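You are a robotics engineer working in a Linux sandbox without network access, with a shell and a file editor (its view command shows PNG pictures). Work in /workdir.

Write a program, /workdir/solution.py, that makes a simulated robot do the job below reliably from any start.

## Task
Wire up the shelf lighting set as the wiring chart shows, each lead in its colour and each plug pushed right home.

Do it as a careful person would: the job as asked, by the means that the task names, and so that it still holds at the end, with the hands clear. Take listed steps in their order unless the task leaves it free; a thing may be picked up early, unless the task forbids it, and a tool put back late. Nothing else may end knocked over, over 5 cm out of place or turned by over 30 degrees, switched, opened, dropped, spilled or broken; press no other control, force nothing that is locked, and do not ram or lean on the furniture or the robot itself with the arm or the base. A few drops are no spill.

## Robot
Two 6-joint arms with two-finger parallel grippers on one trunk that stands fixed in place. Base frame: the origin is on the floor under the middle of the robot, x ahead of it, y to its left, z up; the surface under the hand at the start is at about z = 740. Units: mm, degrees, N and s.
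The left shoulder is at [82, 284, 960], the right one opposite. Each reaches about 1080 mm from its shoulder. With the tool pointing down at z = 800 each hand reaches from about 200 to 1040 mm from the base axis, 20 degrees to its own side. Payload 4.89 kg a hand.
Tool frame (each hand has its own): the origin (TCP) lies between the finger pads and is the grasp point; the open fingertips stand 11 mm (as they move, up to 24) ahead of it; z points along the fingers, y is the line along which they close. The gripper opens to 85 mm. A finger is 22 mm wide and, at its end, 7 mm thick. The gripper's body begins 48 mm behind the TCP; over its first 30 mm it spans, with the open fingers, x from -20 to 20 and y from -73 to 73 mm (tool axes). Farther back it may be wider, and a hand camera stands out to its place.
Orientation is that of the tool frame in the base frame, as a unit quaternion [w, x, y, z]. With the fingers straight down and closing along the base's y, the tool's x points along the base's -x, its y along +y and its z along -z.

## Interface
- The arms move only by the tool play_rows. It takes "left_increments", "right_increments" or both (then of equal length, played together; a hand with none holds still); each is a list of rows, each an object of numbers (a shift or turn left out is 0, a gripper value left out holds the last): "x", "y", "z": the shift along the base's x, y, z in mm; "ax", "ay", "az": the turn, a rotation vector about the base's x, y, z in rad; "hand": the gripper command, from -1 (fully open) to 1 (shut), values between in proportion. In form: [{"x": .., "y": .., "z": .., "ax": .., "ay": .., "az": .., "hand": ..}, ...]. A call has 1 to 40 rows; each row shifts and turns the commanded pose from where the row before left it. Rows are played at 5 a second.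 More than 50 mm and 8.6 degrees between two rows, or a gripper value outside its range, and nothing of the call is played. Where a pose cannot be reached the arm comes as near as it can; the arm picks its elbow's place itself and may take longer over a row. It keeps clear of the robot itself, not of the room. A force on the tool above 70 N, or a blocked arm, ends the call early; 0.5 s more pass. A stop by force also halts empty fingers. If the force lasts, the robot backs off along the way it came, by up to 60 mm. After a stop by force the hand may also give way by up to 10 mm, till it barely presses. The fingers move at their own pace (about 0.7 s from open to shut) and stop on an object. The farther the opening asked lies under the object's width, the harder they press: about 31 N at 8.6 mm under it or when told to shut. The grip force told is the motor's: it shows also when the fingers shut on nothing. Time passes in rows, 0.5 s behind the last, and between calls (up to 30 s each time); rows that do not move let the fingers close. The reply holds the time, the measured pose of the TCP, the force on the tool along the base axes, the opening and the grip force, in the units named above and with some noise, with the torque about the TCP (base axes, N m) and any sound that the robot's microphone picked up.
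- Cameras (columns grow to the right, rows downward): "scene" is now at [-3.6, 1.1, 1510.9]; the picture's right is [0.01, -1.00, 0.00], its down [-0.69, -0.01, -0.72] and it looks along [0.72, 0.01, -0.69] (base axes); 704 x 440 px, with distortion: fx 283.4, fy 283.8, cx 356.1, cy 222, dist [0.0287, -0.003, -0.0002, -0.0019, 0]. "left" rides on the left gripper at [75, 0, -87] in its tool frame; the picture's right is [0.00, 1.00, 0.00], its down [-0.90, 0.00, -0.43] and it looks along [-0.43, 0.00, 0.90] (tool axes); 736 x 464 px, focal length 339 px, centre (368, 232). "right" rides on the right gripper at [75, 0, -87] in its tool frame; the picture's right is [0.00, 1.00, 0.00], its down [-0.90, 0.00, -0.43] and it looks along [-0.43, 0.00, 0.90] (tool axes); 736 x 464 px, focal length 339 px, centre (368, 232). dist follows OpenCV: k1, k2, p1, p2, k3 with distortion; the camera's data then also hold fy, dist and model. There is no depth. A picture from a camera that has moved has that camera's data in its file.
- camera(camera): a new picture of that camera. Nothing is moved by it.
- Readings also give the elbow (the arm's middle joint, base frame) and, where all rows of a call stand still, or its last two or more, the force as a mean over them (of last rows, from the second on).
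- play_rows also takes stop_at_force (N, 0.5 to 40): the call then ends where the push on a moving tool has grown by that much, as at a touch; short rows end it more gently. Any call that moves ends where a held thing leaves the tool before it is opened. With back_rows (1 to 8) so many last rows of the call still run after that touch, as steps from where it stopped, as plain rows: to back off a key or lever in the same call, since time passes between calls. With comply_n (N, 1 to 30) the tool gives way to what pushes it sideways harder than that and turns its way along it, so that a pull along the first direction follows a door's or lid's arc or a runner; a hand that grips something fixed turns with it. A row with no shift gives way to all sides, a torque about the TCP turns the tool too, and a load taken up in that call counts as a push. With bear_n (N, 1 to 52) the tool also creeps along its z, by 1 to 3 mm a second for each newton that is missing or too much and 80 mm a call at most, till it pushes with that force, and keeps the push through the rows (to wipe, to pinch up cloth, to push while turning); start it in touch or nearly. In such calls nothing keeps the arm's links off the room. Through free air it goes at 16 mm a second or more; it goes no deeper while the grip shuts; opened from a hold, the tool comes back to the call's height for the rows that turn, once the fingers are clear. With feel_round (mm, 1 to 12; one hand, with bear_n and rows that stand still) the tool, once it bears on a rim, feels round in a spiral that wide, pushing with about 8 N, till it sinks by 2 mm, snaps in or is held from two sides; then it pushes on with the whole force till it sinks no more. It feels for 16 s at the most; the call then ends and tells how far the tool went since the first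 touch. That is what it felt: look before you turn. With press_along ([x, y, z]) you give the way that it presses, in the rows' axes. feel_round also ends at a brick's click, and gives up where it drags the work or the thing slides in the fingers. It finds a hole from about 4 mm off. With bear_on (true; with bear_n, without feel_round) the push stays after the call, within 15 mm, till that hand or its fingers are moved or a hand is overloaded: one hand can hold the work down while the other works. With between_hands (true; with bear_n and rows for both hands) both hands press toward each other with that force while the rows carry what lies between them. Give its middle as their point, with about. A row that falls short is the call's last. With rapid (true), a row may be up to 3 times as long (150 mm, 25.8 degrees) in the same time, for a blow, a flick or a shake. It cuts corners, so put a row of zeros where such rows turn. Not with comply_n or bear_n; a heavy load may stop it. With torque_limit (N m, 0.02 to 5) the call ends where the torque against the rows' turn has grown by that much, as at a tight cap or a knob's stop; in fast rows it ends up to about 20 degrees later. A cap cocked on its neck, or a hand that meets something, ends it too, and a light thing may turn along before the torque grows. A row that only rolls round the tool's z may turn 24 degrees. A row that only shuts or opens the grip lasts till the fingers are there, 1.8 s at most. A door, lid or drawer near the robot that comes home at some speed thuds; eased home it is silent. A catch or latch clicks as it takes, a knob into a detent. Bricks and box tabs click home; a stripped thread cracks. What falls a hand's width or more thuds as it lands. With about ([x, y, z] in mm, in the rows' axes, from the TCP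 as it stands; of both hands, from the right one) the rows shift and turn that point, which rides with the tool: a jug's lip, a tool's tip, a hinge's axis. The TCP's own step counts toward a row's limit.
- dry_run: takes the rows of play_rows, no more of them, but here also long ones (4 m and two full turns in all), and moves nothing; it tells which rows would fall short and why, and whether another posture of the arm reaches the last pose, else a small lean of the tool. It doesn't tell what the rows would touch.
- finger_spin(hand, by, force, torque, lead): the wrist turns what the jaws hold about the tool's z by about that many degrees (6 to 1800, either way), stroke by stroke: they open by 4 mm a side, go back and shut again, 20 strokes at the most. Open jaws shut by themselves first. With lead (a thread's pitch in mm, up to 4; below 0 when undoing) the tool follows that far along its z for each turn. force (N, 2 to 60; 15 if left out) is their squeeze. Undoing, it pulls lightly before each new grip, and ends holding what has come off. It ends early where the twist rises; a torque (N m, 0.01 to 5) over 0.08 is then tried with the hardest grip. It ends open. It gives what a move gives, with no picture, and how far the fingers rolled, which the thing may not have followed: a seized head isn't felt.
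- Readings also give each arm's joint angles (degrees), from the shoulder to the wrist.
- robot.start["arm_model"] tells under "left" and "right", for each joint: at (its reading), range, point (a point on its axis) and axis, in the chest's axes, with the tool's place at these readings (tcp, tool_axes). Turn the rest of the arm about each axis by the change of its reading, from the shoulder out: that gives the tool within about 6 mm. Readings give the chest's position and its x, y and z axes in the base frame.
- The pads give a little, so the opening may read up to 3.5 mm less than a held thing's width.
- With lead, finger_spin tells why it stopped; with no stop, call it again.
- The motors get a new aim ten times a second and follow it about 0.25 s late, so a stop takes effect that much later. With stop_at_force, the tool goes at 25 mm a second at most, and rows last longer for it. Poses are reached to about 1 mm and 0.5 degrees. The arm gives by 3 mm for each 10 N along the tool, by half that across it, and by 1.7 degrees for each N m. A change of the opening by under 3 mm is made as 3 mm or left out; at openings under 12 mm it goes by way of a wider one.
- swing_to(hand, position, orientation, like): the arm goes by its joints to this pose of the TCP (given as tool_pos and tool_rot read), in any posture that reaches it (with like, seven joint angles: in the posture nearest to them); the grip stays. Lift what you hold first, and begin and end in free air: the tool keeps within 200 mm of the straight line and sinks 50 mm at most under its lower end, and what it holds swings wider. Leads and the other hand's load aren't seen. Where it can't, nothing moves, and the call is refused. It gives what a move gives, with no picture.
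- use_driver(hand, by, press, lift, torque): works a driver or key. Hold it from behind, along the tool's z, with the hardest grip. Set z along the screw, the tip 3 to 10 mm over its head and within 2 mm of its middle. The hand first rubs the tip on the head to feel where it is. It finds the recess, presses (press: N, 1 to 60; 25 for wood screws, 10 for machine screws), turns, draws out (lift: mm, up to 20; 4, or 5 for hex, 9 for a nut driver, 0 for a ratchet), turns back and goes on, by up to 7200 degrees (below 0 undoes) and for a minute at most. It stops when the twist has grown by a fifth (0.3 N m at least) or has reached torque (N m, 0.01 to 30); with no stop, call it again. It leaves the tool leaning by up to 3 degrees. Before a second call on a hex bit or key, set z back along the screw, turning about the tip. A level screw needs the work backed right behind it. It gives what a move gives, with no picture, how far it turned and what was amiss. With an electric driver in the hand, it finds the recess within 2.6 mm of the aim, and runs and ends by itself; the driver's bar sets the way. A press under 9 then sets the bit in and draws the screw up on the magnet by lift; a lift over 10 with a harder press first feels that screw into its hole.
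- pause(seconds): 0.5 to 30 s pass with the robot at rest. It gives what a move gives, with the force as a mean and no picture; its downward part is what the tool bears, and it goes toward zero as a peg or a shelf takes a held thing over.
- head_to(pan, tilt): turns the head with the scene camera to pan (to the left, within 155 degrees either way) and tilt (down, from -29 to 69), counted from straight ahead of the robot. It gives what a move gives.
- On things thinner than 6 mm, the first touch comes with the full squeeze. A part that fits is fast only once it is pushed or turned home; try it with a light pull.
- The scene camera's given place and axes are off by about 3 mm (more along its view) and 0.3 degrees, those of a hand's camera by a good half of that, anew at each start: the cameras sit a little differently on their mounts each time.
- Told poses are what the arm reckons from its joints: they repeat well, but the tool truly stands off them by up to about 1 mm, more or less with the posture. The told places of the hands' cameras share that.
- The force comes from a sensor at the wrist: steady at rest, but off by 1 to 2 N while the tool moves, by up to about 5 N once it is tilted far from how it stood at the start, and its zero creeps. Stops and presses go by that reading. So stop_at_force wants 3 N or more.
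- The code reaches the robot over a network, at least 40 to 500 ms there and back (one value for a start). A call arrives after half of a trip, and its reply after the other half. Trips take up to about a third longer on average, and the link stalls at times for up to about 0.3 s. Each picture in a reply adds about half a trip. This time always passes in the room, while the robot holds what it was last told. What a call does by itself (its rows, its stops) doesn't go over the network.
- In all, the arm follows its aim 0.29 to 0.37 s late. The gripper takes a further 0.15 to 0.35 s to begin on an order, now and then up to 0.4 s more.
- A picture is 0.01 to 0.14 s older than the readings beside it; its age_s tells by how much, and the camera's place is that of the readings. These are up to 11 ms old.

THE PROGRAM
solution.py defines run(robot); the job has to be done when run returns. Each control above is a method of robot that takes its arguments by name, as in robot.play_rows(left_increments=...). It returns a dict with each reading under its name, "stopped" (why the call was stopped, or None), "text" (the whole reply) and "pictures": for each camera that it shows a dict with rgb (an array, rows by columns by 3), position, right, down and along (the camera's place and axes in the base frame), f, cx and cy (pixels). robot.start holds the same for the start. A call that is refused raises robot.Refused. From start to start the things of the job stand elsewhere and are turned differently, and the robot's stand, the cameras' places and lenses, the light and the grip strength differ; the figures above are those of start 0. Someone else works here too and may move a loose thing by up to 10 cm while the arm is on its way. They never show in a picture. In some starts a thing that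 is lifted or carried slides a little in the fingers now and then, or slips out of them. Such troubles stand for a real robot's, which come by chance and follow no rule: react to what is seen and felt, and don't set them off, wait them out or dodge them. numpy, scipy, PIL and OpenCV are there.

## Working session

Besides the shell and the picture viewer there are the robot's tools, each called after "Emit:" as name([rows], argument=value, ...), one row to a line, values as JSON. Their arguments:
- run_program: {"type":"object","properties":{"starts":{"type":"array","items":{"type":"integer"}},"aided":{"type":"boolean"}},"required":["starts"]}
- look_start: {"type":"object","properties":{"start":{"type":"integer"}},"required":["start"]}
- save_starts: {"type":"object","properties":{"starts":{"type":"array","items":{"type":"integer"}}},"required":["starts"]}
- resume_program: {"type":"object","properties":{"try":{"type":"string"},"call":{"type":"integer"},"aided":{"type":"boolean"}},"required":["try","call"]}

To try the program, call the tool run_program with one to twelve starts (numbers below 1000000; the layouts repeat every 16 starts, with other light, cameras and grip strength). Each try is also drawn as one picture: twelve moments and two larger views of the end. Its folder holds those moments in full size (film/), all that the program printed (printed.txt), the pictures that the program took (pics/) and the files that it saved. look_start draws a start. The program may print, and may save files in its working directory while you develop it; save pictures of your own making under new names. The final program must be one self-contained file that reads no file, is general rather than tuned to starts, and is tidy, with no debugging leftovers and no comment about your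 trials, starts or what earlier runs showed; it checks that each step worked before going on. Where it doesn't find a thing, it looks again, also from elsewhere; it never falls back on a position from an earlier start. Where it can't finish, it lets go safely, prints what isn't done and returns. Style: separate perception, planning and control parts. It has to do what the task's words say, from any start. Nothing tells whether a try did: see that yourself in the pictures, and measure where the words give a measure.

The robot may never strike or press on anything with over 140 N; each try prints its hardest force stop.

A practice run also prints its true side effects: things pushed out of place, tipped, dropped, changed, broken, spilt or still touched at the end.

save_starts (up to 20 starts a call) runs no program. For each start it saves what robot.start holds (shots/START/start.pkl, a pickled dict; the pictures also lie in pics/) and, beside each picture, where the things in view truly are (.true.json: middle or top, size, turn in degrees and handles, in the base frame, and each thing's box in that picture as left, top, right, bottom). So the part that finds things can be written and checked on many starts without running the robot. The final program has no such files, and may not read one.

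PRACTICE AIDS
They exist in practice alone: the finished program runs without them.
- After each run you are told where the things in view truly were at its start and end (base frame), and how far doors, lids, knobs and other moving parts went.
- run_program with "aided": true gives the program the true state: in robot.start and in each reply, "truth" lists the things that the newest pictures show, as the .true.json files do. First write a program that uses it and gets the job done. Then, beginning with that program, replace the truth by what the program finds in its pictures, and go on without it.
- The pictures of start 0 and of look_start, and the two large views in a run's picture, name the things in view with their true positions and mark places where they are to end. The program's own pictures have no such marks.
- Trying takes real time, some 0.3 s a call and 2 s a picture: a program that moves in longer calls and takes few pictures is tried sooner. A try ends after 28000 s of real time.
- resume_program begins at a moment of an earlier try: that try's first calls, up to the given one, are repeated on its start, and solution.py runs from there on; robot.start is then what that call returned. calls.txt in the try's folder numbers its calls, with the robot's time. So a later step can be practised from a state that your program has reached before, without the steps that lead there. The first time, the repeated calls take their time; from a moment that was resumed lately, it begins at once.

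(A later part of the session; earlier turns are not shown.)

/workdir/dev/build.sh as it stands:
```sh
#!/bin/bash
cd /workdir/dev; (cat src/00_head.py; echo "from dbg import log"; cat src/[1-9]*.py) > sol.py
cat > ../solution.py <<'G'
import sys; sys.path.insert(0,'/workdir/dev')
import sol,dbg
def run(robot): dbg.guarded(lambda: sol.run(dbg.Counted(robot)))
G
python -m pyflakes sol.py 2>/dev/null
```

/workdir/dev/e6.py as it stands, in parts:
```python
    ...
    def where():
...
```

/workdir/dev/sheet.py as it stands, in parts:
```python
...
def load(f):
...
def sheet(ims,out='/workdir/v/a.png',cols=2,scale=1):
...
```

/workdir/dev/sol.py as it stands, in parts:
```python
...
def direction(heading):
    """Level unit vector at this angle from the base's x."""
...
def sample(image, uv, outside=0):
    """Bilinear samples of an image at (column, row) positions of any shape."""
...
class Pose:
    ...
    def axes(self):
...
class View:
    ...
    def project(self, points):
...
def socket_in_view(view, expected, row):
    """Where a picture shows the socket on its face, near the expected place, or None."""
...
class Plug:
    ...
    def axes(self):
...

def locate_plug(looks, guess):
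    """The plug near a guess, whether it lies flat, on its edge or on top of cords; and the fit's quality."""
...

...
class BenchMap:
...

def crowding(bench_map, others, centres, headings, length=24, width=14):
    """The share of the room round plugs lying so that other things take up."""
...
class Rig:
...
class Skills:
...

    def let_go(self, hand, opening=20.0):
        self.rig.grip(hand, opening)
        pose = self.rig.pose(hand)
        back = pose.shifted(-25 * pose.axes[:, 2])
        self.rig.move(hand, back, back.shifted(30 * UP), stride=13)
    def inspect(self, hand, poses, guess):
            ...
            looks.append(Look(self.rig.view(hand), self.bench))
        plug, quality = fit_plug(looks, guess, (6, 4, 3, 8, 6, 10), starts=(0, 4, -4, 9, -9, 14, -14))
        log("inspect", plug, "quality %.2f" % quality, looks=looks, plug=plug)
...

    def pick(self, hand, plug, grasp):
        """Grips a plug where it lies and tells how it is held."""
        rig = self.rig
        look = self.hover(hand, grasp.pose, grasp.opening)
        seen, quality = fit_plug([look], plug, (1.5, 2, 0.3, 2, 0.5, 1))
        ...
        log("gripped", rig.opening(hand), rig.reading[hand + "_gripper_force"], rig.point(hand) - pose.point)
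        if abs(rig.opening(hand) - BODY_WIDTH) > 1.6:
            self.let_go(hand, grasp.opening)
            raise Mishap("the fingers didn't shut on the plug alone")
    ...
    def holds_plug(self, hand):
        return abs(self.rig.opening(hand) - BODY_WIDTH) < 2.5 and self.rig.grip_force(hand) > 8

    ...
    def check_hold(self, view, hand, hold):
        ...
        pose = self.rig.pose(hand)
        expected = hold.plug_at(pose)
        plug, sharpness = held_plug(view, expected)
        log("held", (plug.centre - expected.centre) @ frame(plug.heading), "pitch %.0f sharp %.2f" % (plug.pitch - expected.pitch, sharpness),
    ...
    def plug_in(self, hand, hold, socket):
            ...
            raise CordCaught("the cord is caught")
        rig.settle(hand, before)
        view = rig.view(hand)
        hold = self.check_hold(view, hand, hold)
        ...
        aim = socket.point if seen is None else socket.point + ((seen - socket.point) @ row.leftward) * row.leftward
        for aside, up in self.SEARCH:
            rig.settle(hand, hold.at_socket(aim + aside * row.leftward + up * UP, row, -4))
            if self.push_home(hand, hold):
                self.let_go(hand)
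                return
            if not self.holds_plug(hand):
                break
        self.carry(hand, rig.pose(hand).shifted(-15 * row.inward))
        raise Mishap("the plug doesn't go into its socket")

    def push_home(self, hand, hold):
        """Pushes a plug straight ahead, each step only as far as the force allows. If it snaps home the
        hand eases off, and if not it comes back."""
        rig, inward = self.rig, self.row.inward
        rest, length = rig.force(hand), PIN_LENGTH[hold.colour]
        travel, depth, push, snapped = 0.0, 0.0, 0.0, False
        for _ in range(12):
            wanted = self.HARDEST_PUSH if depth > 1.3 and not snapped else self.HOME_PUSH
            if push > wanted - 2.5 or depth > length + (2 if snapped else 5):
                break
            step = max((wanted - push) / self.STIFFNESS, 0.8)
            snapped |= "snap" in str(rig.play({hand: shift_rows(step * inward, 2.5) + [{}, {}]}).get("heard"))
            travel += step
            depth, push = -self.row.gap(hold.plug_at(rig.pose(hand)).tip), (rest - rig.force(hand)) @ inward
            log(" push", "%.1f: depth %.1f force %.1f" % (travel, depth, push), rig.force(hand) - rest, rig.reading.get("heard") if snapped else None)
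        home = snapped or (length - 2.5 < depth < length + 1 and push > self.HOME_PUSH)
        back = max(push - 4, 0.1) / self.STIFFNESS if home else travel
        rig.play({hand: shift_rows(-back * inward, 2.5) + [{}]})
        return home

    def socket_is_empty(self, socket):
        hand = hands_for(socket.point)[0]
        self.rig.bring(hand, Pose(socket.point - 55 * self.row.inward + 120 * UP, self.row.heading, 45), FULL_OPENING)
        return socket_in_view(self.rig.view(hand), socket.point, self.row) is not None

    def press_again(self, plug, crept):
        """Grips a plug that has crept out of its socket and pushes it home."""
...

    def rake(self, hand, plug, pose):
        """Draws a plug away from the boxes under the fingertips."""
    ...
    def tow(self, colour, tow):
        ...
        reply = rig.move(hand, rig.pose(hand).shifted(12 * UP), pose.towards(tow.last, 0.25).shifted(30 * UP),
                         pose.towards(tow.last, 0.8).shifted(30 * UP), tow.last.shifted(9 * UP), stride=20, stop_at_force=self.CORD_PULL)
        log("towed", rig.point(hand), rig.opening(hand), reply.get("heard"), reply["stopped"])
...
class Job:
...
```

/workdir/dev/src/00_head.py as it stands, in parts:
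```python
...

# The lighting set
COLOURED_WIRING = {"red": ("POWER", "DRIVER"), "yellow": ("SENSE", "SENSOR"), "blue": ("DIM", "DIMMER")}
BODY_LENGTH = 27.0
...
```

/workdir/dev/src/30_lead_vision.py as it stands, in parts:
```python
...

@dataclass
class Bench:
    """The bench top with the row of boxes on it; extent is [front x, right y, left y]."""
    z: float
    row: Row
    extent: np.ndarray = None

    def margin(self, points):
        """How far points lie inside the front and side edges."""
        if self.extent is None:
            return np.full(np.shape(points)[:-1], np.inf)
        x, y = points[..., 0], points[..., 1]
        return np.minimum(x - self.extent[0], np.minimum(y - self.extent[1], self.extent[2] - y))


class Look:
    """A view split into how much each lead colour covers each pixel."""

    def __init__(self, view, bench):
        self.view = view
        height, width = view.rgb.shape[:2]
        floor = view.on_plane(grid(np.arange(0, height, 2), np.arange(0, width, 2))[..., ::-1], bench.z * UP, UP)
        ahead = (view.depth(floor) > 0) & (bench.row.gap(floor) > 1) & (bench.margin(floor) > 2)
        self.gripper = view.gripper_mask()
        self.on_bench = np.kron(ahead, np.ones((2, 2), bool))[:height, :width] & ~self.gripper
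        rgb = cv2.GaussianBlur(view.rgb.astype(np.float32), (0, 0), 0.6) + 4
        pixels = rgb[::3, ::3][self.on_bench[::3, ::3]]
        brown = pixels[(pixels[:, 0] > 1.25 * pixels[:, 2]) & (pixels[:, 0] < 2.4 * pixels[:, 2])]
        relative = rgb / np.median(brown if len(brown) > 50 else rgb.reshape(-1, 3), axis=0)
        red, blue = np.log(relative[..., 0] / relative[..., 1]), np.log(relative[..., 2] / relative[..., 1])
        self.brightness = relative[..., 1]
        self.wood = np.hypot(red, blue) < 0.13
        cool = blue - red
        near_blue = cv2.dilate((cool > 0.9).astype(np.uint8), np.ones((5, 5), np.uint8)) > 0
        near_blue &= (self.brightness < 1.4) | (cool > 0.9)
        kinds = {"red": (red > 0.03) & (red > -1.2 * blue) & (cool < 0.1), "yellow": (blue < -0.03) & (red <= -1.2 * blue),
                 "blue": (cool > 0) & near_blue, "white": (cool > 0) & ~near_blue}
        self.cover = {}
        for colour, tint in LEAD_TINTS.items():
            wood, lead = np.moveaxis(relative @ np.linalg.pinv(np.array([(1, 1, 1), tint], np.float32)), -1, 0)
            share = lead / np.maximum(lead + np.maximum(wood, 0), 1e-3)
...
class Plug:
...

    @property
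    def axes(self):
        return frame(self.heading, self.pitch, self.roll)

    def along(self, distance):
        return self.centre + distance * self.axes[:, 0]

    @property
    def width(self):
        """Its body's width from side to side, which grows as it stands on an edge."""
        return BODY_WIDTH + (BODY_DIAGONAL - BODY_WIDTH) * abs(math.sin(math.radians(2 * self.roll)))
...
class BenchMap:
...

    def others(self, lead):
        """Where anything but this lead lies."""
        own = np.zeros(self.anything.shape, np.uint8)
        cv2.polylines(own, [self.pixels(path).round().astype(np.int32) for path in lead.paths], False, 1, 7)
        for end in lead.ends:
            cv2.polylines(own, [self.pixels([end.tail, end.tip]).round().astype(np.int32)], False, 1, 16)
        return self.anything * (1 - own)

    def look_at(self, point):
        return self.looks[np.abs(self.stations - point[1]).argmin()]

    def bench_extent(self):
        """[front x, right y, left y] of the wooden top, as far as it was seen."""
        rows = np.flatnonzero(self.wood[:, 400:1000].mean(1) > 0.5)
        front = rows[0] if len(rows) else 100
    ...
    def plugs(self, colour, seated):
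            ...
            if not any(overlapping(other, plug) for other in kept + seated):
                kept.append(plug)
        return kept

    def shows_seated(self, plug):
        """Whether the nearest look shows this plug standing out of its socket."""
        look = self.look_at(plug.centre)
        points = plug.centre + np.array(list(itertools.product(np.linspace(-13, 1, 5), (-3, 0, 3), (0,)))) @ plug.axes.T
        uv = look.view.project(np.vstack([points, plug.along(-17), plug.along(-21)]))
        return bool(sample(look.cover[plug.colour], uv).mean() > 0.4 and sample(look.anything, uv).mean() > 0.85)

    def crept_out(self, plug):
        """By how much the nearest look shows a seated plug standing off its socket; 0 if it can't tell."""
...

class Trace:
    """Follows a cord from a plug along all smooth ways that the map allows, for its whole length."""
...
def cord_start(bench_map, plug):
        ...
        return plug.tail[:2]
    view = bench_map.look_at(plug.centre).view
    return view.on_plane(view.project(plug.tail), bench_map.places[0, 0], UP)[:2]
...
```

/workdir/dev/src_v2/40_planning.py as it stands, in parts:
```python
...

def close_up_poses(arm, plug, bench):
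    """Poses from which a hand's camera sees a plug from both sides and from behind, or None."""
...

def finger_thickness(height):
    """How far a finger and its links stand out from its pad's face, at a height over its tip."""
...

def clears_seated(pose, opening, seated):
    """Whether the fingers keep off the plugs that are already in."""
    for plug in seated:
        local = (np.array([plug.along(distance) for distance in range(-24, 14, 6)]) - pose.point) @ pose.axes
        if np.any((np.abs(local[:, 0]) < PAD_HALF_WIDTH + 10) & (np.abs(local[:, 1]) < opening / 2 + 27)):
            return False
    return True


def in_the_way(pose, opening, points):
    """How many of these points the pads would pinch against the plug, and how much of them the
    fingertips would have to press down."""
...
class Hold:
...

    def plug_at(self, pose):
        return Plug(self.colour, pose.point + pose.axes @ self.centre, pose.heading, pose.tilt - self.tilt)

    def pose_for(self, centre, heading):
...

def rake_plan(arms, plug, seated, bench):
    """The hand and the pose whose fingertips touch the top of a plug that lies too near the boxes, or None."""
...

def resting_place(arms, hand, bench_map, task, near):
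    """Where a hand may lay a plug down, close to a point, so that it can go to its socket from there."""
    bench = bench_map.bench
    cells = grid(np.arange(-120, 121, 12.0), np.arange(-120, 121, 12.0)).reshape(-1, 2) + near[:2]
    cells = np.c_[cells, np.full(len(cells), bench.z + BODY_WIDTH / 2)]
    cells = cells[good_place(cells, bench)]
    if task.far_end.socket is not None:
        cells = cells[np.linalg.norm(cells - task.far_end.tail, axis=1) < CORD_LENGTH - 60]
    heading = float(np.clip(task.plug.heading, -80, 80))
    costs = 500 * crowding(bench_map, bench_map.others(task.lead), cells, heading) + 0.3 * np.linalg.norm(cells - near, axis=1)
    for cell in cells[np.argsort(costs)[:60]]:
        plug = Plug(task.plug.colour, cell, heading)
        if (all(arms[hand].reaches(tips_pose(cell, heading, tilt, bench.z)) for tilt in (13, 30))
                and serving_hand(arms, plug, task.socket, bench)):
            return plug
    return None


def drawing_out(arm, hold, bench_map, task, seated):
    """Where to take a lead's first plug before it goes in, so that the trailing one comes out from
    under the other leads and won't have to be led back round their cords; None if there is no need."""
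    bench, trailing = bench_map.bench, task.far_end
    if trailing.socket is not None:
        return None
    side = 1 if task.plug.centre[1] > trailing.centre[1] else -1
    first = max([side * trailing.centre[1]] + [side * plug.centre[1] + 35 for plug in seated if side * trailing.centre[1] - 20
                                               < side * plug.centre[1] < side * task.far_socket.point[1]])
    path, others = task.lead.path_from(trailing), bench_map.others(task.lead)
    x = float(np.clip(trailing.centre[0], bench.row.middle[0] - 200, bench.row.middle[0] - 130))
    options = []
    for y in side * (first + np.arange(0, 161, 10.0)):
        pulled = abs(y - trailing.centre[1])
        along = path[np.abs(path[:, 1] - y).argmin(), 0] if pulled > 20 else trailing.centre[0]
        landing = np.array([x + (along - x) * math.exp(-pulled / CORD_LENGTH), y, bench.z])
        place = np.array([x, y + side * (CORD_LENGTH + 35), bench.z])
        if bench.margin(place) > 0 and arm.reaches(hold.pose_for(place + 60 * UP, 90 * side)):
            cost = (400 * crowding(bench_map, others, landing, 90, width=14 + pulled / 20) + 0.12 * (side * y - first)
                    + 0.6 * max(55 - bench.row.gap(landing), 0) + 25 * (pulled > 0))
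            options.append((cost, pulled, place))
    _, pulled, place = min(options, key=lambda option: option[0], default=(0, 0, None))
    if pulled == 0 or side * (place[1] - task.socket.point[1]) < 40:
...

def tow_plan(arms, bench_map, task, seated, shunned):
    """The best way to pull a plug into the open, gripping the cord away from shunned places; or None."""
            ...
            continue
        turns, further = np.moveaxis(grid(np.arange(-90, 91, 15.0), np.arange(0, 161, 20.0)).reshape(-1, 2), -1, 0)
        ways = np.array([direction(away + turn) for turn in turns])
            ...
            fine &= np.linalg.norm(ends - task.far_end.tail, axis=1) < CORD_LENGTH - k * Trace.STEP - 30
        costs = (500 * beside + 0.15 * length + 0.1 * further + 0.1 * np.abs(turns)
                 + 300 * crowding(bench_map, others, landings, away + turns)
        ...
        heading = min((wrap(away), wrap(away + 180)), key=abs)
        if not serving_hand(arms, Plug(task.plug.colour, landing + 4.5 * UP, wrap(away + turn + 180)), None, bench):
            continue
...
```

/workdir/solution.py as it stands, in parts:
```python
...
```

```bash
cd /workdir/dev; cat > ed.py <<'E'
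def sub(path,old,new):
    s=open(path).read()
    assert s.count(old)==1,(path,s.count(old),old[:70])
    open(path,'w').write(s.replace(old,new))
def block(path,first,after,new):
    s=open(path).read();a=s.index(first);b=s.index(after,a+1) if after else len(s)
    open(path,'w').write(s[:a]+new+s[b:])
V='src/30_lead_vision.py';P='src/40_planning.py';S='src/60_skills.py';J='src/70_job.py';H='src/00_head.py';R='src/50_rig.py';G='src/10_geometry.py';U='src/20_setup_vision.py'
E
python - <<'E'
from ed import *
block(V,"    def others(self, lead):","    def bench_extent",'''    def others(self, lead):
        """Where anything but this lead lies."""
        cord, plugs = np.zeros((2,) + self.anything.shape, np.uint8)
        cv2.polylines(cord, [self.pixels(path).round().astype(np.int32) for path in lead.paths], False, 1, 7)
        for end in lead.ends:
            cv2.polylines(plugs, [self.pixels([end.tail, end.tip]).round().astype(np.int32)], False, 1, 16)
        foreign = cv2.blur(self.anything - self.cover[lead.colour], (3, 3)) > 0.6
        return self.anything * np.maximum(1 - cord, foreign) * (1 - plugs)

    def looks_at(self, point):
        """The looks, the nearest to a point first."""
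        return [self.looks[k] for k in np.argsort(np.abs(self.stations - point[1]))]

''')
sub(V,'''                kept.append(plug)
        return kept
''','''                kept.append(plug)
        for plug in kept[:12]:
            if colour == "white" and plug.doubt > 1:
                plug.doubt += 10 * max(0.65 - self.outline_quality(plug), 0)
        return sorted(kept, key=lambda p: p.doubt)

    def outline_quality(self, plug):
        """How well two looks bear out a plug's outline; a knot of cords passes for a plug in one only."""
        guesses = (moved_plug(plug, np.array([0, 0, up, 0, 0, roll])) for up, roll in ((0, 0), (2.5, 45), (8, 0)))
        return max(fit_plug(self.looks_at(plug.centre)[:2], guess, (4, 3, 3, 6, 6, 10))[1] for guess in guesses)
''')
sub(V,"look = self.look_at(plug.centre)","look = self.looks_at(plug.centre)[0]")
sub(V,"bench_map.look_at(plug.centre).view","bench_map.looks_at(plug.centre)[0].view")
block(V,"    def crept_out(self, plug):","class Trace",'''    def standoff(self, plug):
        """How far off its socket the nearest look shows a seated plug; NaN if it can't tell."""
        seen, quality = fit_plug(self.looks_at(plug.centre)[:1], plug, (6, 1.5, 0.5, 4, 1, 3), starts=(0, -5, -10))
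        return float((plug.centre - seen.centre) @ self.bench.row.inward) if quality > 0.45 else math.nan


''')

block(P,"def close_up_poses(","def finger_thickness",'''def close_up_plan(arms, plug, bench):
    """A hand and poses from which its camera sees a plug from both sides and from behind, or None."""
    def first_in_reach(hand, heading, choices):
        for offsets in choices:
            places = plug.centre + np.array(offsets) @ frame(heading).T[:2]
            poses = [Pose.for_camera([*place[:2], bench.z + 190], heading, 0) for place in places]
            if all(min(bench.row.gap(place), bench.row.gap(pose.point)) > -20 and arms[hand].reaches(pose)
                   for place, pose in zip(places, poses)):
                return poses
        return None

    pairs = [[(back, left), (back, right)] for back in (-15, -50) for left, right in ((80, -80), (20, -130), (130, -20))]
    for turn, hand in itertools.product((0, 30, -30, 60, -60, 90, -90), hands_for(plug.centre)):
        heading = wrap(plug.heading + turn)
        sides = abs(heading) <= WIDEST_HEADING and first_in_reach(hand, heading, pairs)
        behind = sides and first_in_reach(hand, heading, [[(back, 0)] for back in (-140, -100, -75)])
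        if behind:
            return hand, sides + behind
    return None


''')
sub(H,"\n# The lighting set","WIDEST_HEADING = 160.0\n\n# The lighting set")
block(P,"def clears_seated(","def in_the_way",'''def clears_seated(pose, opening, seated):
    """Whether the fingers keep off the plugs that are already in."""
    distances, radii = np.array([(-21, 5.5), (-16, 5.5), (-7, 8.5), (0, 8.5), (7, 8.5)]).T
    for plug in seated:
        x, y, z = ((plug.along(distances[:, None]) - pose.point) @ pose.axes).T
        if np.any((np.abs(x) < PAD_HALF_WIDTH + radii) & (np.abs(y) < opening / 2 + finger_thickness(TIP_SHUT - z + radii) + radii)):
            return False
    return True


''')
sub(P,'''    def plug_at(self, pose):
        return Plug(self.colour, pose.point + pose.axes @ self.centre, pose.heading, pose.tilt - self.tilt)
''','''    @property
    def fit_to_push(self):
        """Whether the pads hold enough of the plug and keep behind its face and above the bench."""
        tips = np.array([-PAD_HALF_WIDTH, 0, TIP_SHUT]) - self.centre
        ahead, _, up = tool_axes(0, self.tilt) @ tips
        return -6 < ahead < BODY_LENGTH / 2 - 1 and -12 < up < 6 and 4 < self.tilt < 38

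    def plug_at(self, pose):
        return Plug(self.colour, pose.point + pose.axes @ self.centre, pose.heading, pose.tilt - self.tilt)
''')
block(P,"@dataclass\nclass Grasp:","def rake_plan",'''@dataclass
class Grasp:
    """back_out is how far the plug must be drawn back from under a cord before it is lifted."""
    hand: str
    pose: Pose
    opening: float
    back_out: float
    cost: float


def plug_grasp(plug, hand, tilt, things, seated, bench, daring):
    """The best grip across a plug's body that takes nothing else along, or None. The more daring,
    the more cord may lie in the fingers' way."""
    local = (things - plug.centre) @ frame(plug.heading)
    over_pin = (local[:, 0] > 4) & (local[:, 0] < BODY_LENGTH / 2 + PIN_LENGTH[plug.colour]) & (np.abs(local[:, 1]) < 5)
    back_out = 30.0 * (np.sum(over_pin & (local[:, 2] > np.where(local[:, 0] > 10, 2, 9))) > 3)
    grasps = []
    for setback, play, deep in itertools.product((5.5, 3.0, 9.0, 13.0), (9.0, 3.5), (True, False)):
        lowest = max(plug.centre[2] - BODY_WIDTH / 2, bench.z) + (2.0 if deep else 4.8)
        pose = tips_pose(plug.along(BODY_LENGTH / 2 - setback), plug.heading, tilt + plug.pitch, lowest)
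        opening = plug.width + play
        pinched, pressed = in_the_way(pose, opening, things)
        if (pinched <= 25 * (1 + daring) and pressed <= 110 * (1 + daring) and clears_boxes(pose, opening, bench)
                and clears_seated(pose, opening, seated)):
            cost = (pinched + pressed * (1 if deep else 0.3) + 0.7 * abs(setback - 5.5) + 2 * (not deep) + 1.5 * (play < 6)
                    + 0.5 * (tilt - 13))
            grasps.append(Grasp(hand, pose, opening, back_out, cost))
    return min(grasps, key=lambda grasp: grasp.cost, default=None)


def servings(arms, plug, socket, bench):
    """Yields each (hand, tilt) with which a plug can be picked up and, given a socket, pushed home."""
    if abs(plug.heading) > WIDEST_HEADING:
        return
    middle = plug.centre if socket is None else (plug.centre + socket.point) / 2
    for tilt, hand in itertools.product((13, 19, 25, 30), hands_for(middle)):
        pose = tips_pose(plug.along(8), plug.heading, tilt, bench.z + 3)
        poses = [pose, pose.shifted(60 * UP)]
        if socket is not None:
            poses.append(Hold.of(plug, pose).at_socket(socket.point, bench.row, PIN_LENGTH[plug.colour] + 6))
        if clears_boxes(pose, BODY_WIDTH + 4, bench) and all(map(arms[hand].reaches, poses)):
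            yield hand, tilt


''')
block(P,"def resting_place(","@dataclass\nclass Tow",'''def resting_place(arms, hand, bench_map, task, near):
    """Where a hand may lay a plug down, close to a point, so that it can go to its socket from there."""
    bench = bench_map.bench
    cells = grid(np.arange(-120, 121, 12.0), np.arange(-300, 301, 12.0)).reshape(-1, 2) + near[:2]
    cells = np.c_[cells, np.full(len(cells), bench.z + BODY_WIDTH / 2)]
    cells = cells[good_place(cells, bench)]
    if task.far_end.socket is not None:
        cells = cells[np.linalg.norm(cells - task.far_end.tail, axis=1) < CORD_LENGTH - 110]
    heading = float(np.clip(task.plug.heading, -80, 80))
    costs = (600 * crowding(bench_map, bench_map.others(task.lead), cells, heading, 30, 22)
             + 0.15 * np.linalg.norm(cells - near, axis=1))
    for cell in cells[np.argsort(costs)[:150]]:
        plug = Plug(task.plug.colour, cell, heading)
        if (all(arms[hand].reaches(tips_pose(cell, heading, tilt, bench.z)) for tilt in (13, 30))
                and any(servings(arms, plug, task.socket, bench))):
            return plug
    return None


def drawings_out(bench_map, task, seated):
    """Places to take a lead's first plug to before it goes in, so that the trailing one comes out from
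    under the other leads and won't have to be led back round their cords. Each is given as (cost,
    plug there), the best first; the plug is None for going straight to the socket."""
    bench, trailing = bench_map.bench, task.far_end
    if trailing.socket is not None:
        return [(0.0, None)]
    side = 1 if task.plug.centre[1] > trailing.centre[1] else -1
    start, goal = side * trailing.centre[1], side * task.far_socket.point[1]
    cords = [side * plug.centre[1] for plug in seated if side * plug.centre[1] > start - 20]
    path, others = task.lead.path_from(trailing), bench_map.others(task.lead)
    x = float(np.clip(trailing.centre[0], bench.row.middle[0] - 200, bench.row.middle[0] - 130))
    options = []
    for k, y in enumerate(max(start, side * task.socket.point[1] - CORD_LENGTH + 5) + np.arange(0, 500, 10.0)):
        pulled = y - start
        along = path[np.abs(path[:, 1] - side * y).argmin(), 0] if pulled > 20 else trailing.centre[0]
        landing = np.array([x + (along - x) * math.exp(-pulled / CORD_LENGTH), side * y, bench.z])
        place = np.array([x, side * (y + CORD_LENGTH + 35), bench.z])
        crowd = crowding(bench_map, others, landing, 90 if pulled else trailing.heading, 22, 11 + pulled / 25)
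        cost = 900 * crowd + 0.6 * max(55 - bench.row.gap(landing), 0) + 120 * any(y - 35 < cord < goal for cord in cords)
        cost += 20 + 0.08 * pulled + 40 * any(y - 35 < cord for cord in cords) if pulled else 100 * (crowd > 0.035)
        if not k or bench.margin(place) > 0:
            options.append((float(cost), Plug(task.plug.colour, place, 90.0 * side) if k else None))
    return sorted(options, key=lambda option: option[0])


@dataclass
class Pick:
    """A grasp; whether its hand reaches the socket too, and where it first draws the lead out to."""
    grasp: Grasp
    direct: bool
    via: Plug = None


def pick_plan(arms, bench_map, task, plug, things, seated, daring):
    """The best way to pick up a task's plug, now that it has been seen from close by; or None."""
    bench = bench_map.bench
    direct = list(servings(arms, plug, task.socket, bench))
    drawings = drawings_out(bench_map, task, seated) if direct else [(0.0, None)]
    plans = []
    for hand, tilt in direct or servings(arms, plug, None, bench):
        grasp = plug_grasp(plug, hand, tilt, things, seated, bench, daring)
        if grasp is not None:
            hold = Hold.of(plug, grasp.pose)
            cost, via = next((cost, via) for cost, via in drawings
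                             if via is None or arms[hand].reaches(hold.pose_for(via.centre + 60 * UP, via.heading)))
            plans.append((grasp.cost + 0.4 * cost, Pick(grasp, bool(direct), via)))
    return min(plans, key=lambda plan: plan[0], default=(0, None))[1]


''')
block(P,"def tow_plan(","        turns, further =",'''def tow_plan(arms, bench_map, task, seated, shunned, daring):
    """The best way to pull a plug into the open, gripping the cord away from shunned places; or None.
    The more daring, the more crowded the cord may lie and the more cords like it it may have met."""
    bench, others, own = bench_map.bench, bench_map.others(task.lead), bench_map.cover[task.lead.colour]
    path = task.lead.path_from(task.plug)
    path = np.c_[ndimage.uniform_filter1d(path, 3, axis=0, mode="nearest"), np.full(len(path), bench.z + CORD_RADIUS)]
    found = np.isfinite(task.plug.doubt)
    alike = crowding(bench_map, others * own * (task.lead.colour == "white"), path, 0, 9, 9)
    mix_ups = np.cumsum(alike) if found else np.cumsum(alike[::-1])[::-1]
    options = []
    for k in range(3 if found else 12, len(path) - 14):
        place, away = path[k], heading_of(path[k + 2] - path[k - 2])
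        length = k * Trace.STEP + BODY_LENGTH / 2 + BOOT_LENGTH
        bend = abs(wrap(heading_of(path[k + 2] - path[k]) - heading_of(path[k] - path[k - 2])))
        beside = crowding(bench_map, others, place, away, 14, 15)
        if (beside > 0.06 * (1 + daring) or mix_ups[k] > 1.5 * (1 + daring) or bend > 25 or bench.margin(place) < 8
                or any(np.linalg.norm(place - p) < 25 for p in shunned) or bench_map.at(own, path[k - 2:k + 3]).mean() < 0.4):
            continue
''')
sub(P,"costs = (500 * beside + 0.15 * length","costs = (500 * beside + 40 * mix_ups[k] + 0.15 * length")
sub(P,"if not serving_hand(arms, Plug(task.plug.colour, landing + 4.5 * UP, wrap(away + turn + 180)), None, bench):","if not any(servings(arms, Plug(task.plug.colour, landing + 4.5 * UP, wrap(away + turn + 180)), None, bench)):")
E
grep -n "serving_hand\|look_at(\|crept" src/*.py
```

```text
src/60_skills.py:176:    def press_again(self, plug, crept):
src/60_skills.py:177:        """Grips a plug that has crept out of its socket and pushes it home."""
src/60_skills.py:179:        plug = replace(plug, centre=plug.centre - crept * self.row.inward)
src/70_job.py:76:        choice = serving_hand(arms, task.plug, task.socket, bench) or serving_hand(arms, task.plug, None, bench)
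src/70_job.py:85:        direct = serving_hand(arms, plug, task.socket, bench)
src/70_job.py:86:        hand, tilt = direct or serving_hand(arms, plug, None, bench) or choice
src/70_job.py:150:        log("crept", np.array([bench_map.crept_out(plug) for plug in self.seated]))
src/70_job.py:152:            crept = bench_map.crept_out(plug)
src/70_job.py:153:            if crept > self.CREPT_OUT and plug not in self.pressed_again:
src/70_job.py:156:                self.skills.press_again(plug, crept)
```

```bash
cd /workdir/dev; python - <<'E'
from ed import *
block(P,"    @property\n    def fit_to_push","    def plug_at(","")
block(S,"    def let_go(","        pose = self.rig.pose(hand)\n        back",'''    def let_go(self, hand, opening=20.0):
        self.rig.grip(hand, max(opening, self.rig.opening(hand) + 5))
''')
sub(S,"fit_plug(looks, guess, (6, 4, 3, 8, 6, 10), starts=(0, 4, -4, 9, -9, 14, -14))","locate_plug(looks, guess)")
sub(S,'''    def pick(self, hand, plug, grasp):
        """Grips a plug where it lies and tells how it is held."""
        rig = self.rig
''','''    def pick(self, plug, grasp):
        """Grips a plug where it lies and tells how it is held."""
        rig, hand = self.rig, grasp.hand
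''')
sub(S,'''        if abs(rig.opening(hand) - BODY_WIDTH) > 1.6:
''','''        by_edges = plug.width > 16 and abs(rig.opening(hand) - BODY_DIAGONAL) < 0.9
        if abs(rig.opening(hand) - BODY_WIDTH) > 1.6 and not by_edges:
''')
sub(S,"return abs(self.rig.opening(hand) - BODY_WIDTH) < 2.5 and self.rig.grip_force(hand) > 8","return BODY_WIDTH - 2.5 < self.rig.opening(hand) < BODY_DIAGONAL + 1.2 and self.rig.grip_force(hand) > 8")
sub(S,"        expected = hold.plug_at(pose)\n","        expected = replace(hold.plug_at(pose), roll=45.0 * (view.opening > 16))\n")
block(S,"        rig.settle(hand, before)\n","    def socket_is_empty",'''        for aside, up in self.SEARCH:
            rig.settle(hand, before)
            view = rig.view(hand)
            true_hold = self.check_hold(view, hand, hold)
            seen = socket_in_view(view, socket.point, row)
            log("socket", None if seen is None else seen - socket.point)
            aside += 0 if seen is None else (seen - socket.point) @ row.leftward
            rig.settle(hand, true_hold.at_socket(socket.point + aside * row.leftward + up * UP, row, -4))
            if self.push_home(hand, true_hold):
                self.let_go(hand)
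                return
            if not self.holds_plug(hand):
                break
        self.carry(hand, rig.pose(hand).shifted(-15 * row.inward))
        raise Mishap("the plug doesn't go into its socket")

    def push_home(self, hand, hold, already_in=False):
        """Pushes a plug straight ahead, each step only as far as the force allows. If it snaps home or
        was in already the hand eases off, and if not it comes back."""
        rig, inward = self.rig, self.row.inward
        rest, length = rig.force(hand), PIN_LENGTH[hold.colour]
        travel, depth, push, snapped = 0.0, 0.0, 0.0, False
        for _ in range(12):
            wanted = self.HARDEST_PUSH if depth > 1.3 and not snapped else self.HOME_PUSH
            if push > wanted - 2.5 or depth > length + (2 if snapped else 5):
                break
            step = max((wanted - push) / self.STIFFNESS, 0.8)
            snapped |= "snap" in str(rig.play({hand: shift_rows(step * inward, 2.5) + [{}, {}]}).get("heard"))
            travel += step
            depth, push = -self.row.gap(hold.plug_at(rig.pose(hand)).tip), (rest - rig.force(hand)) @ inward
            log(" push", "%.1f: depth %.1f force %.1f" % (travel, depth, push), rig.force(hand) - rest, rig.reading.get("heard") if snapped else None)
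        back = max(push - 4, 0.1) / self.STIFFNESS if snapped or already_in else travel
        rig.play({hand: shift_rows(-back * inward, 2.5) + [{}]})
        return snapped

''')
block(S,"    def press_again(","    def rake(",'''    def press_again(self, hand, plug, pose):
        """Grips a plug that has crept out of its socket and pushes it home."""
        rig = self.rig
        above = pose.shifted(-32 * pose.axes[:, 2])
        rig.bring(hand, above, 20.0)
        rig.settle(hand, above)
        rig.move(hand, pose, stride=4, stop_at_force=5)
        if rig.point(hand)[2] < pose.point[2] + 4:
            rig.grip(hand, 0)
            if self.holds_plug(hand):
                self.push_home(hand, Hold.of(plug, rig.pose(hand)), already_in=True)
        self.let_go(hand)

''')
sub(S,"tow.last.shifted(9 * UP), stride=20, stop_at_force=self.CORD_PULL)","tow.last.shifted(9 * UP), stride=3.5, stop_at_force=4.5)")
sub(P,"def crowding(",'''def pressing_plan(arms, plug):
    """The hand and the pose to grip a plug that stands in its socket, or None."""
    for tilt, hand in itertools.product((13, 22, 30), hands_for(plug.centre)):
        pose = tips_pose(plug.along(BODY_LENGTH / 2 - 8), plug.heading, tilt, plug.centre[2] - 3)
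        if arms[hand].reaches(pose.shifted(15 * direction(plug.heading))):
            return hand, pose
    return None


def crowding(''')
E
./build.sh; cat > t22.py <<'E'
from t16 import *
for run in sys.argv[1:]:
    T={}
    for k in surveys(run):
        d,m=bmap(run,k)
        for p in d['job']['seated']: T.setdefault(p.socket.name,[]).append((k,m.standoff(p),m.shows_seated(p)))
    for n,v in T.items():
        r=np.array([x[1] for x in v]);ok=r[~np.isnan(r)];ref=ok[0] if len(ok) else 0
        print(run,'%-10s ref %.1f nan %d/%d'%(n,ref,np.isnan(r).sum(),len(r)),' '.join('#%d:%.1f%s'%(k,x-ref,'' if s else '!') for k,x,s in v if x-ref>1.3 or not s))
E
(python t22.py 014_5 014_2 014_6 014_9 > /tmp/a.txt & python t22.py 014_1 014_3 014_4 014_8 > /tmp/b.txt; wait); cat /tmp/a.txt /tmp/b.txt | grep -v "nan 0/[0-9]* $" | cut -c1-220
```

```text
014_5 channel 4  ref 0.7 nan 0/43 #30:1.8 #32:2.2 #34:2.3 #36:2.2 #38:2.3 #40:2.3 #42:1.9 #44:2.3 #46:2.1 #48:2.5 #50:2.3 #51:2.7 #55:2.3 #59:1.7 #63:2.1 #67:3.4 #70:2.6 #72:1.6 #74:2.2 #75:2.0 #78:2.4 #82:1.9 #85:2.3 #8
014_5 channel 3  ref 1.4 nan 0/25 #30:1.3 #36:2.7 #38:3.5 #40:3.5 #42:3.2 #44:3.8 #46:3.6 #48:3.5 #50:3.6 #51:3.8 #55:3.4 #59:3.2 #63:3.5 #67:3.1 #70:3.0 #72:14.2 #116:1.8 #118:2.4 #122:1.7 #126:2.3
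014_5 LIGHT A    ref 0.3 nan 3/26 #36:2.9 #38:2.2 #40:2.3 #42:2.4 #44:3.1 #46:3.9 #48:4.2 #50:nan! #51:2.7! #55:6.1 #59:6.2 #63:5.9 #70:7.9 #72:nan!
014_5 channel 1  ref 0.3 nan 0/38 #67:2.3 #70:2.1 #72:2.5 #74:2.2 #75:2.3 #78:1.6 #82:2.1 #85:2.2 #87:2.3 #90:2.3 #92:1.7 #95:2.6 #97:2.3 #99:2.4 #101:2.8 #103:2.2 #106:2.5 #110:2.2 #112:2.7 #116:2.9 #118:2.3 #122:2.3 #1
014_5 DIMMER     ref -1.8 nan 0/26 #72:1.8 #97:1.4 #106:1.4 #110:1.7 #118:1.8
014_5 SENSOR     ref 1.2 nan 1/24 
014_2 LIGHT B    ref -2.4 nan 0/22 #9:2.0 #33:1.4 #34:2.3 #38:1.4 #46:3.2 #48:2.2 #50:3.1 #52:2.5 #56:2.8 #60:2.5 #62:2.8 #63:2.1 #64:2.4 #65:2.5 #66:2.7
014_2 channel 3  ref 1.3 nan 0/19 #34:1.5 #38:1.6 #50:1.7 #52:1.7 #56:1.4
014_2 channel 2  ref 0.8 nan 0/17 #38:1.4 #52:1.4
014_2 LIGHT C    ref -0.5 nan 0/16 #64:1.9
014_2 channel 1  ref 0.4 nan 0/15 #64:2.0 #65:1.5 #66:2.2
014_2 DIM        ref 1.0 nan 0/12 #62:1.5 #64:1.7 #65:2.0 #66:1.6
014_6 channel 3  ref 1.6 nan 0/11 #51:1.5
014_6 channel 2  ref 1.4 nan 0/9 #51:1.8
014_9 channel 4  ref 1.2 nan 0/14 #60:1.5
014_9 channel 1  ref -0.1 nan 0/7 #52:1.6
014_1 LIGHT D    ref 0.8 nan 0/29 #33:1.7 #36:1.8 #39:2.3 #41:1.7 #44:2.4 #46:1.6 #49:1.7 #51:2.1 #55:2.4 #59:2.1 #63:1.8 #67:1.9 #71:1.9 #72:2.7 #76:3.0 #79:1.7 #81:1.7 #85:2.4 #89:1.7 #93:2.3 #97:1.8 #101:1.4
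014_1 channel 3  ref 1.6 nan 0/14 #93:1.5
014_1 channel 2  ref 0.9 nan 0/12 #89:1.4
014_1 SENSE      ref 1.4 nan 1/3 #101:1.4
014_3 LIGHT B    ref 2.4 nan 0/24 #78:1.4
014_3 channel 4  ref 3.4 nan 0/21 #70:1.4
014_3 channel 2  ref 2.9 nan 0/17 #70:1.6
014_4 channel 4  ref 1.9 nan 0/16 #58:1.4
014_4 channel 3  ref -0.2 nan 0/14 #50:1.3 #54:2.3 #58:2.4 #66:1.6
014_4 channel 2  ref 1.0 nan 0/9 #58:1.4
014_4 channel 1  ref 0.5 nan 0/7 #54:1.5
014_8 channel 3  ref 1.9 nan 0/14 #62:1.9 #66:1.5
014_8 channel 1  ref 2.5 nan 1/10 
014_8 DIM        ref 2.1 nan 0/6 #58:1.3
014_8 SENSE      ref -0.5 nan 0/4 #58:5.2 #66:3.2
```

```bash
cd /workdir/dev; python - <<'E'
import json
d=json.load(open('/workdir/shots/3/pics/000_left.true.json'));print(json.dumps(d if isinstance(d,list) else d)[:900])
E
cat > t23.py <<'E'
from t16 import *
from sheet import sheet
import cv2
ims=[]
for run,k,y0,y1 in (('014_5',26,0,0),('014_5',34,0,0),('014_5',59,0,0),('014_5',126,0,0)):
    d,m=bmap(run,k);j=d['job'];S={s.name:s for s in j['bench'].row.sockets}
    c=S['channel 4'].point;look=m.looks_at(c)[0]
    P=grid(np.arange(12,-50,-.125),np.arange(125,-95,-.125))+c[:2];P=np.dstack([P,np.full(P.shape[:2],c[2]+6.5)])
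    im=sample(look.view.rgb,look.view.project(P)).copy()
    cv2.line(im,(0,int((12+27)*8)),(im.shape[1],int((12+27)*8)),(0,255,0),1);ims.append(im[:440])
sheet(ims,cols=1,scale=.7)
E
python t23.py
```

```text
{"time_s": 0.0, "things": [{"name": "red lead", "centre": [678.0, 207.0, 743.0], "corners": [[671.0, -32.0, 747.0], [671.0, -32.0, 747.0], [691.0, 445.0, 747.0], [691.0, 445.0, 747.0]], "top_z": 747.0, "box": [81, 285, 470, 304]}, {"name": "red plug", "centre": [693.0, 466.0, 746.0], "size": [13.0, 13.0, 46.0], "yaw": -3.0, "tilt": 90, "foot_top_z": [740.0, 753.0], "box": [469, 297, 492, 310]}, {"name": "red plug", "centre": [670.0, -53.0, 746.0], "size": [13.0, 13.0, 46.0], "yaw": 178.0, "tilt": 90, "foot_top_z": [740.0, 753.0], "box": [43, 281, 84, 295]}, {"name": "yellow lead", "centre": [682.0, 120.0, 744.0], "corners": [[684.0, 359.0, 749.0], [679.0, -120.0, 748.0], [679.0, -120.0, 748.0], [684.0, 359.0, 749.0]], "top_z": 749.0, "box": [10, 288, 401, 303]}, {"name": "yellow plug", "centre": [685.0, 382.0, 749.0], "size": [13.0, 13.0, 51.0], "yaw": -4.0, "tilt": 90, "foot_top_z": [74
```

View /workdir/v/a.png

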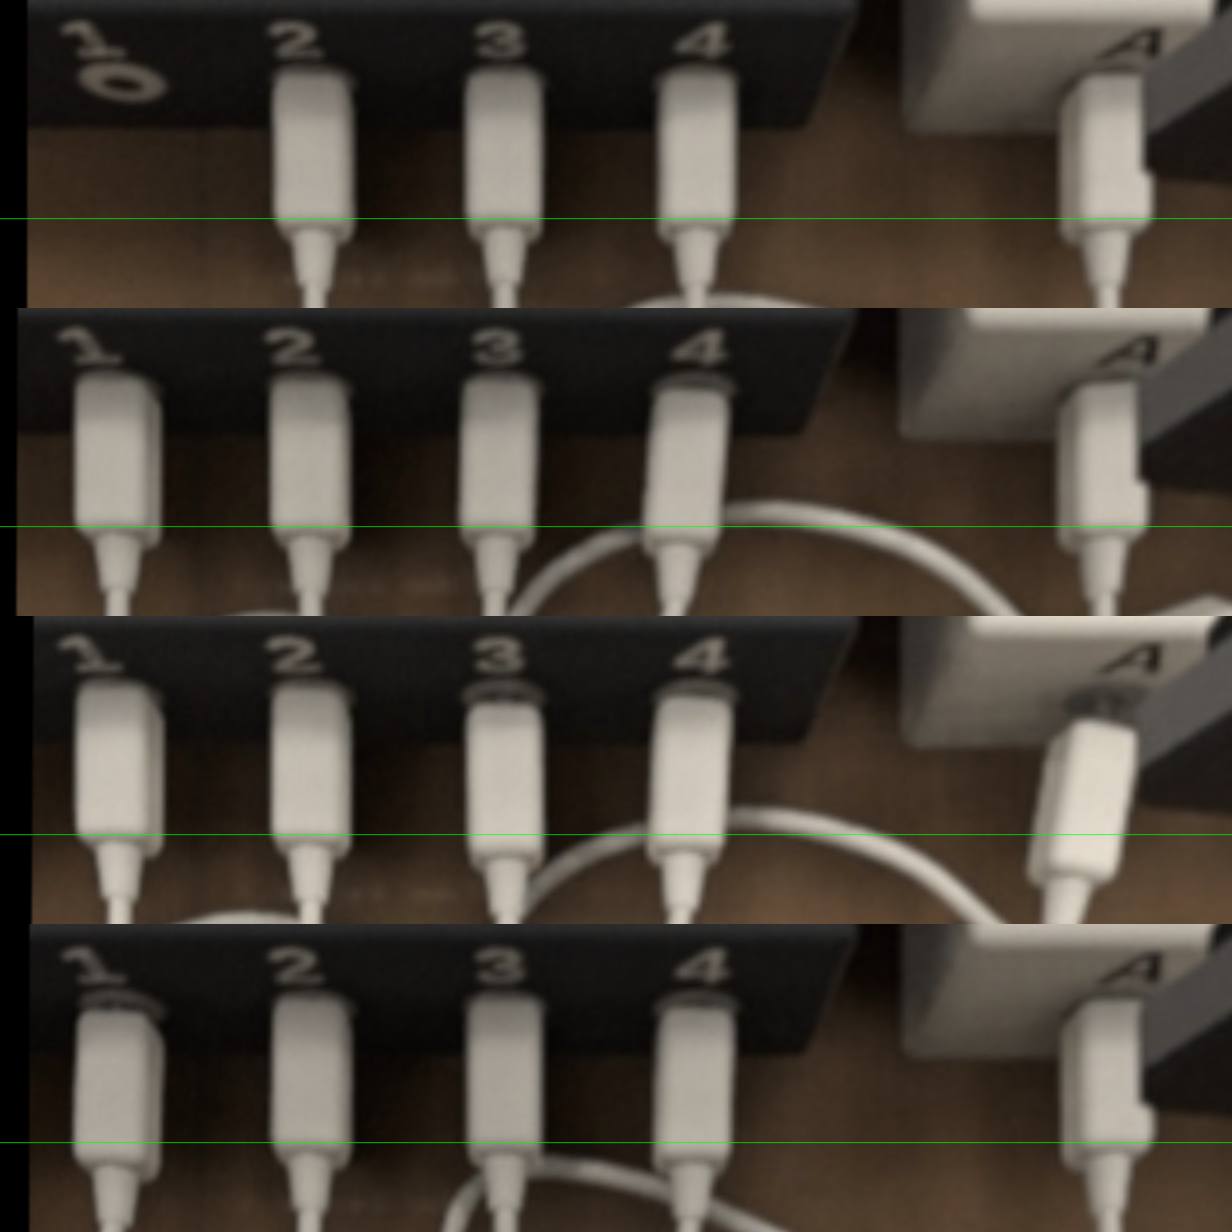

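```bash
cd /workdir/dev; cat > fv.py <<'E'
"""final state: band along the sockets, rectified at the plugs' tops"""
from t16 import *
from sheet import sheet
import cv2
ims=[]
for run in sys.argv[1:]:
    d,m=bmap(run,surveys(run)[-1]);c=d['job']['bench'].row.middle;s=.5
    P=grid(np.arange(10,-75,-s),np.arange(420,-420,-s))+c[:2];P=np.dstack([P,np.full(P.shape[:2],c[2]+6.5)])
    idx=np.abs(P[0,:,1,None]-m.stations).argmin(1);im=np.zeros(P.shape,np.uint8)
    for i,l in enumerate(m.looks):
        if (idx==i).any(): im[:,idx==i]=sample(l.view.rgb,l.view.project(P[:,idx==i]))
    cv2.putText(im,run,(3,160),0,.5,(255,255,0),1);ims.append(im)
sheet(ims,cols=1)
E
python fv.py 014_1 014_3 014_4 014_5 014_6 014_8 014_9
```

```text
(no output)
```

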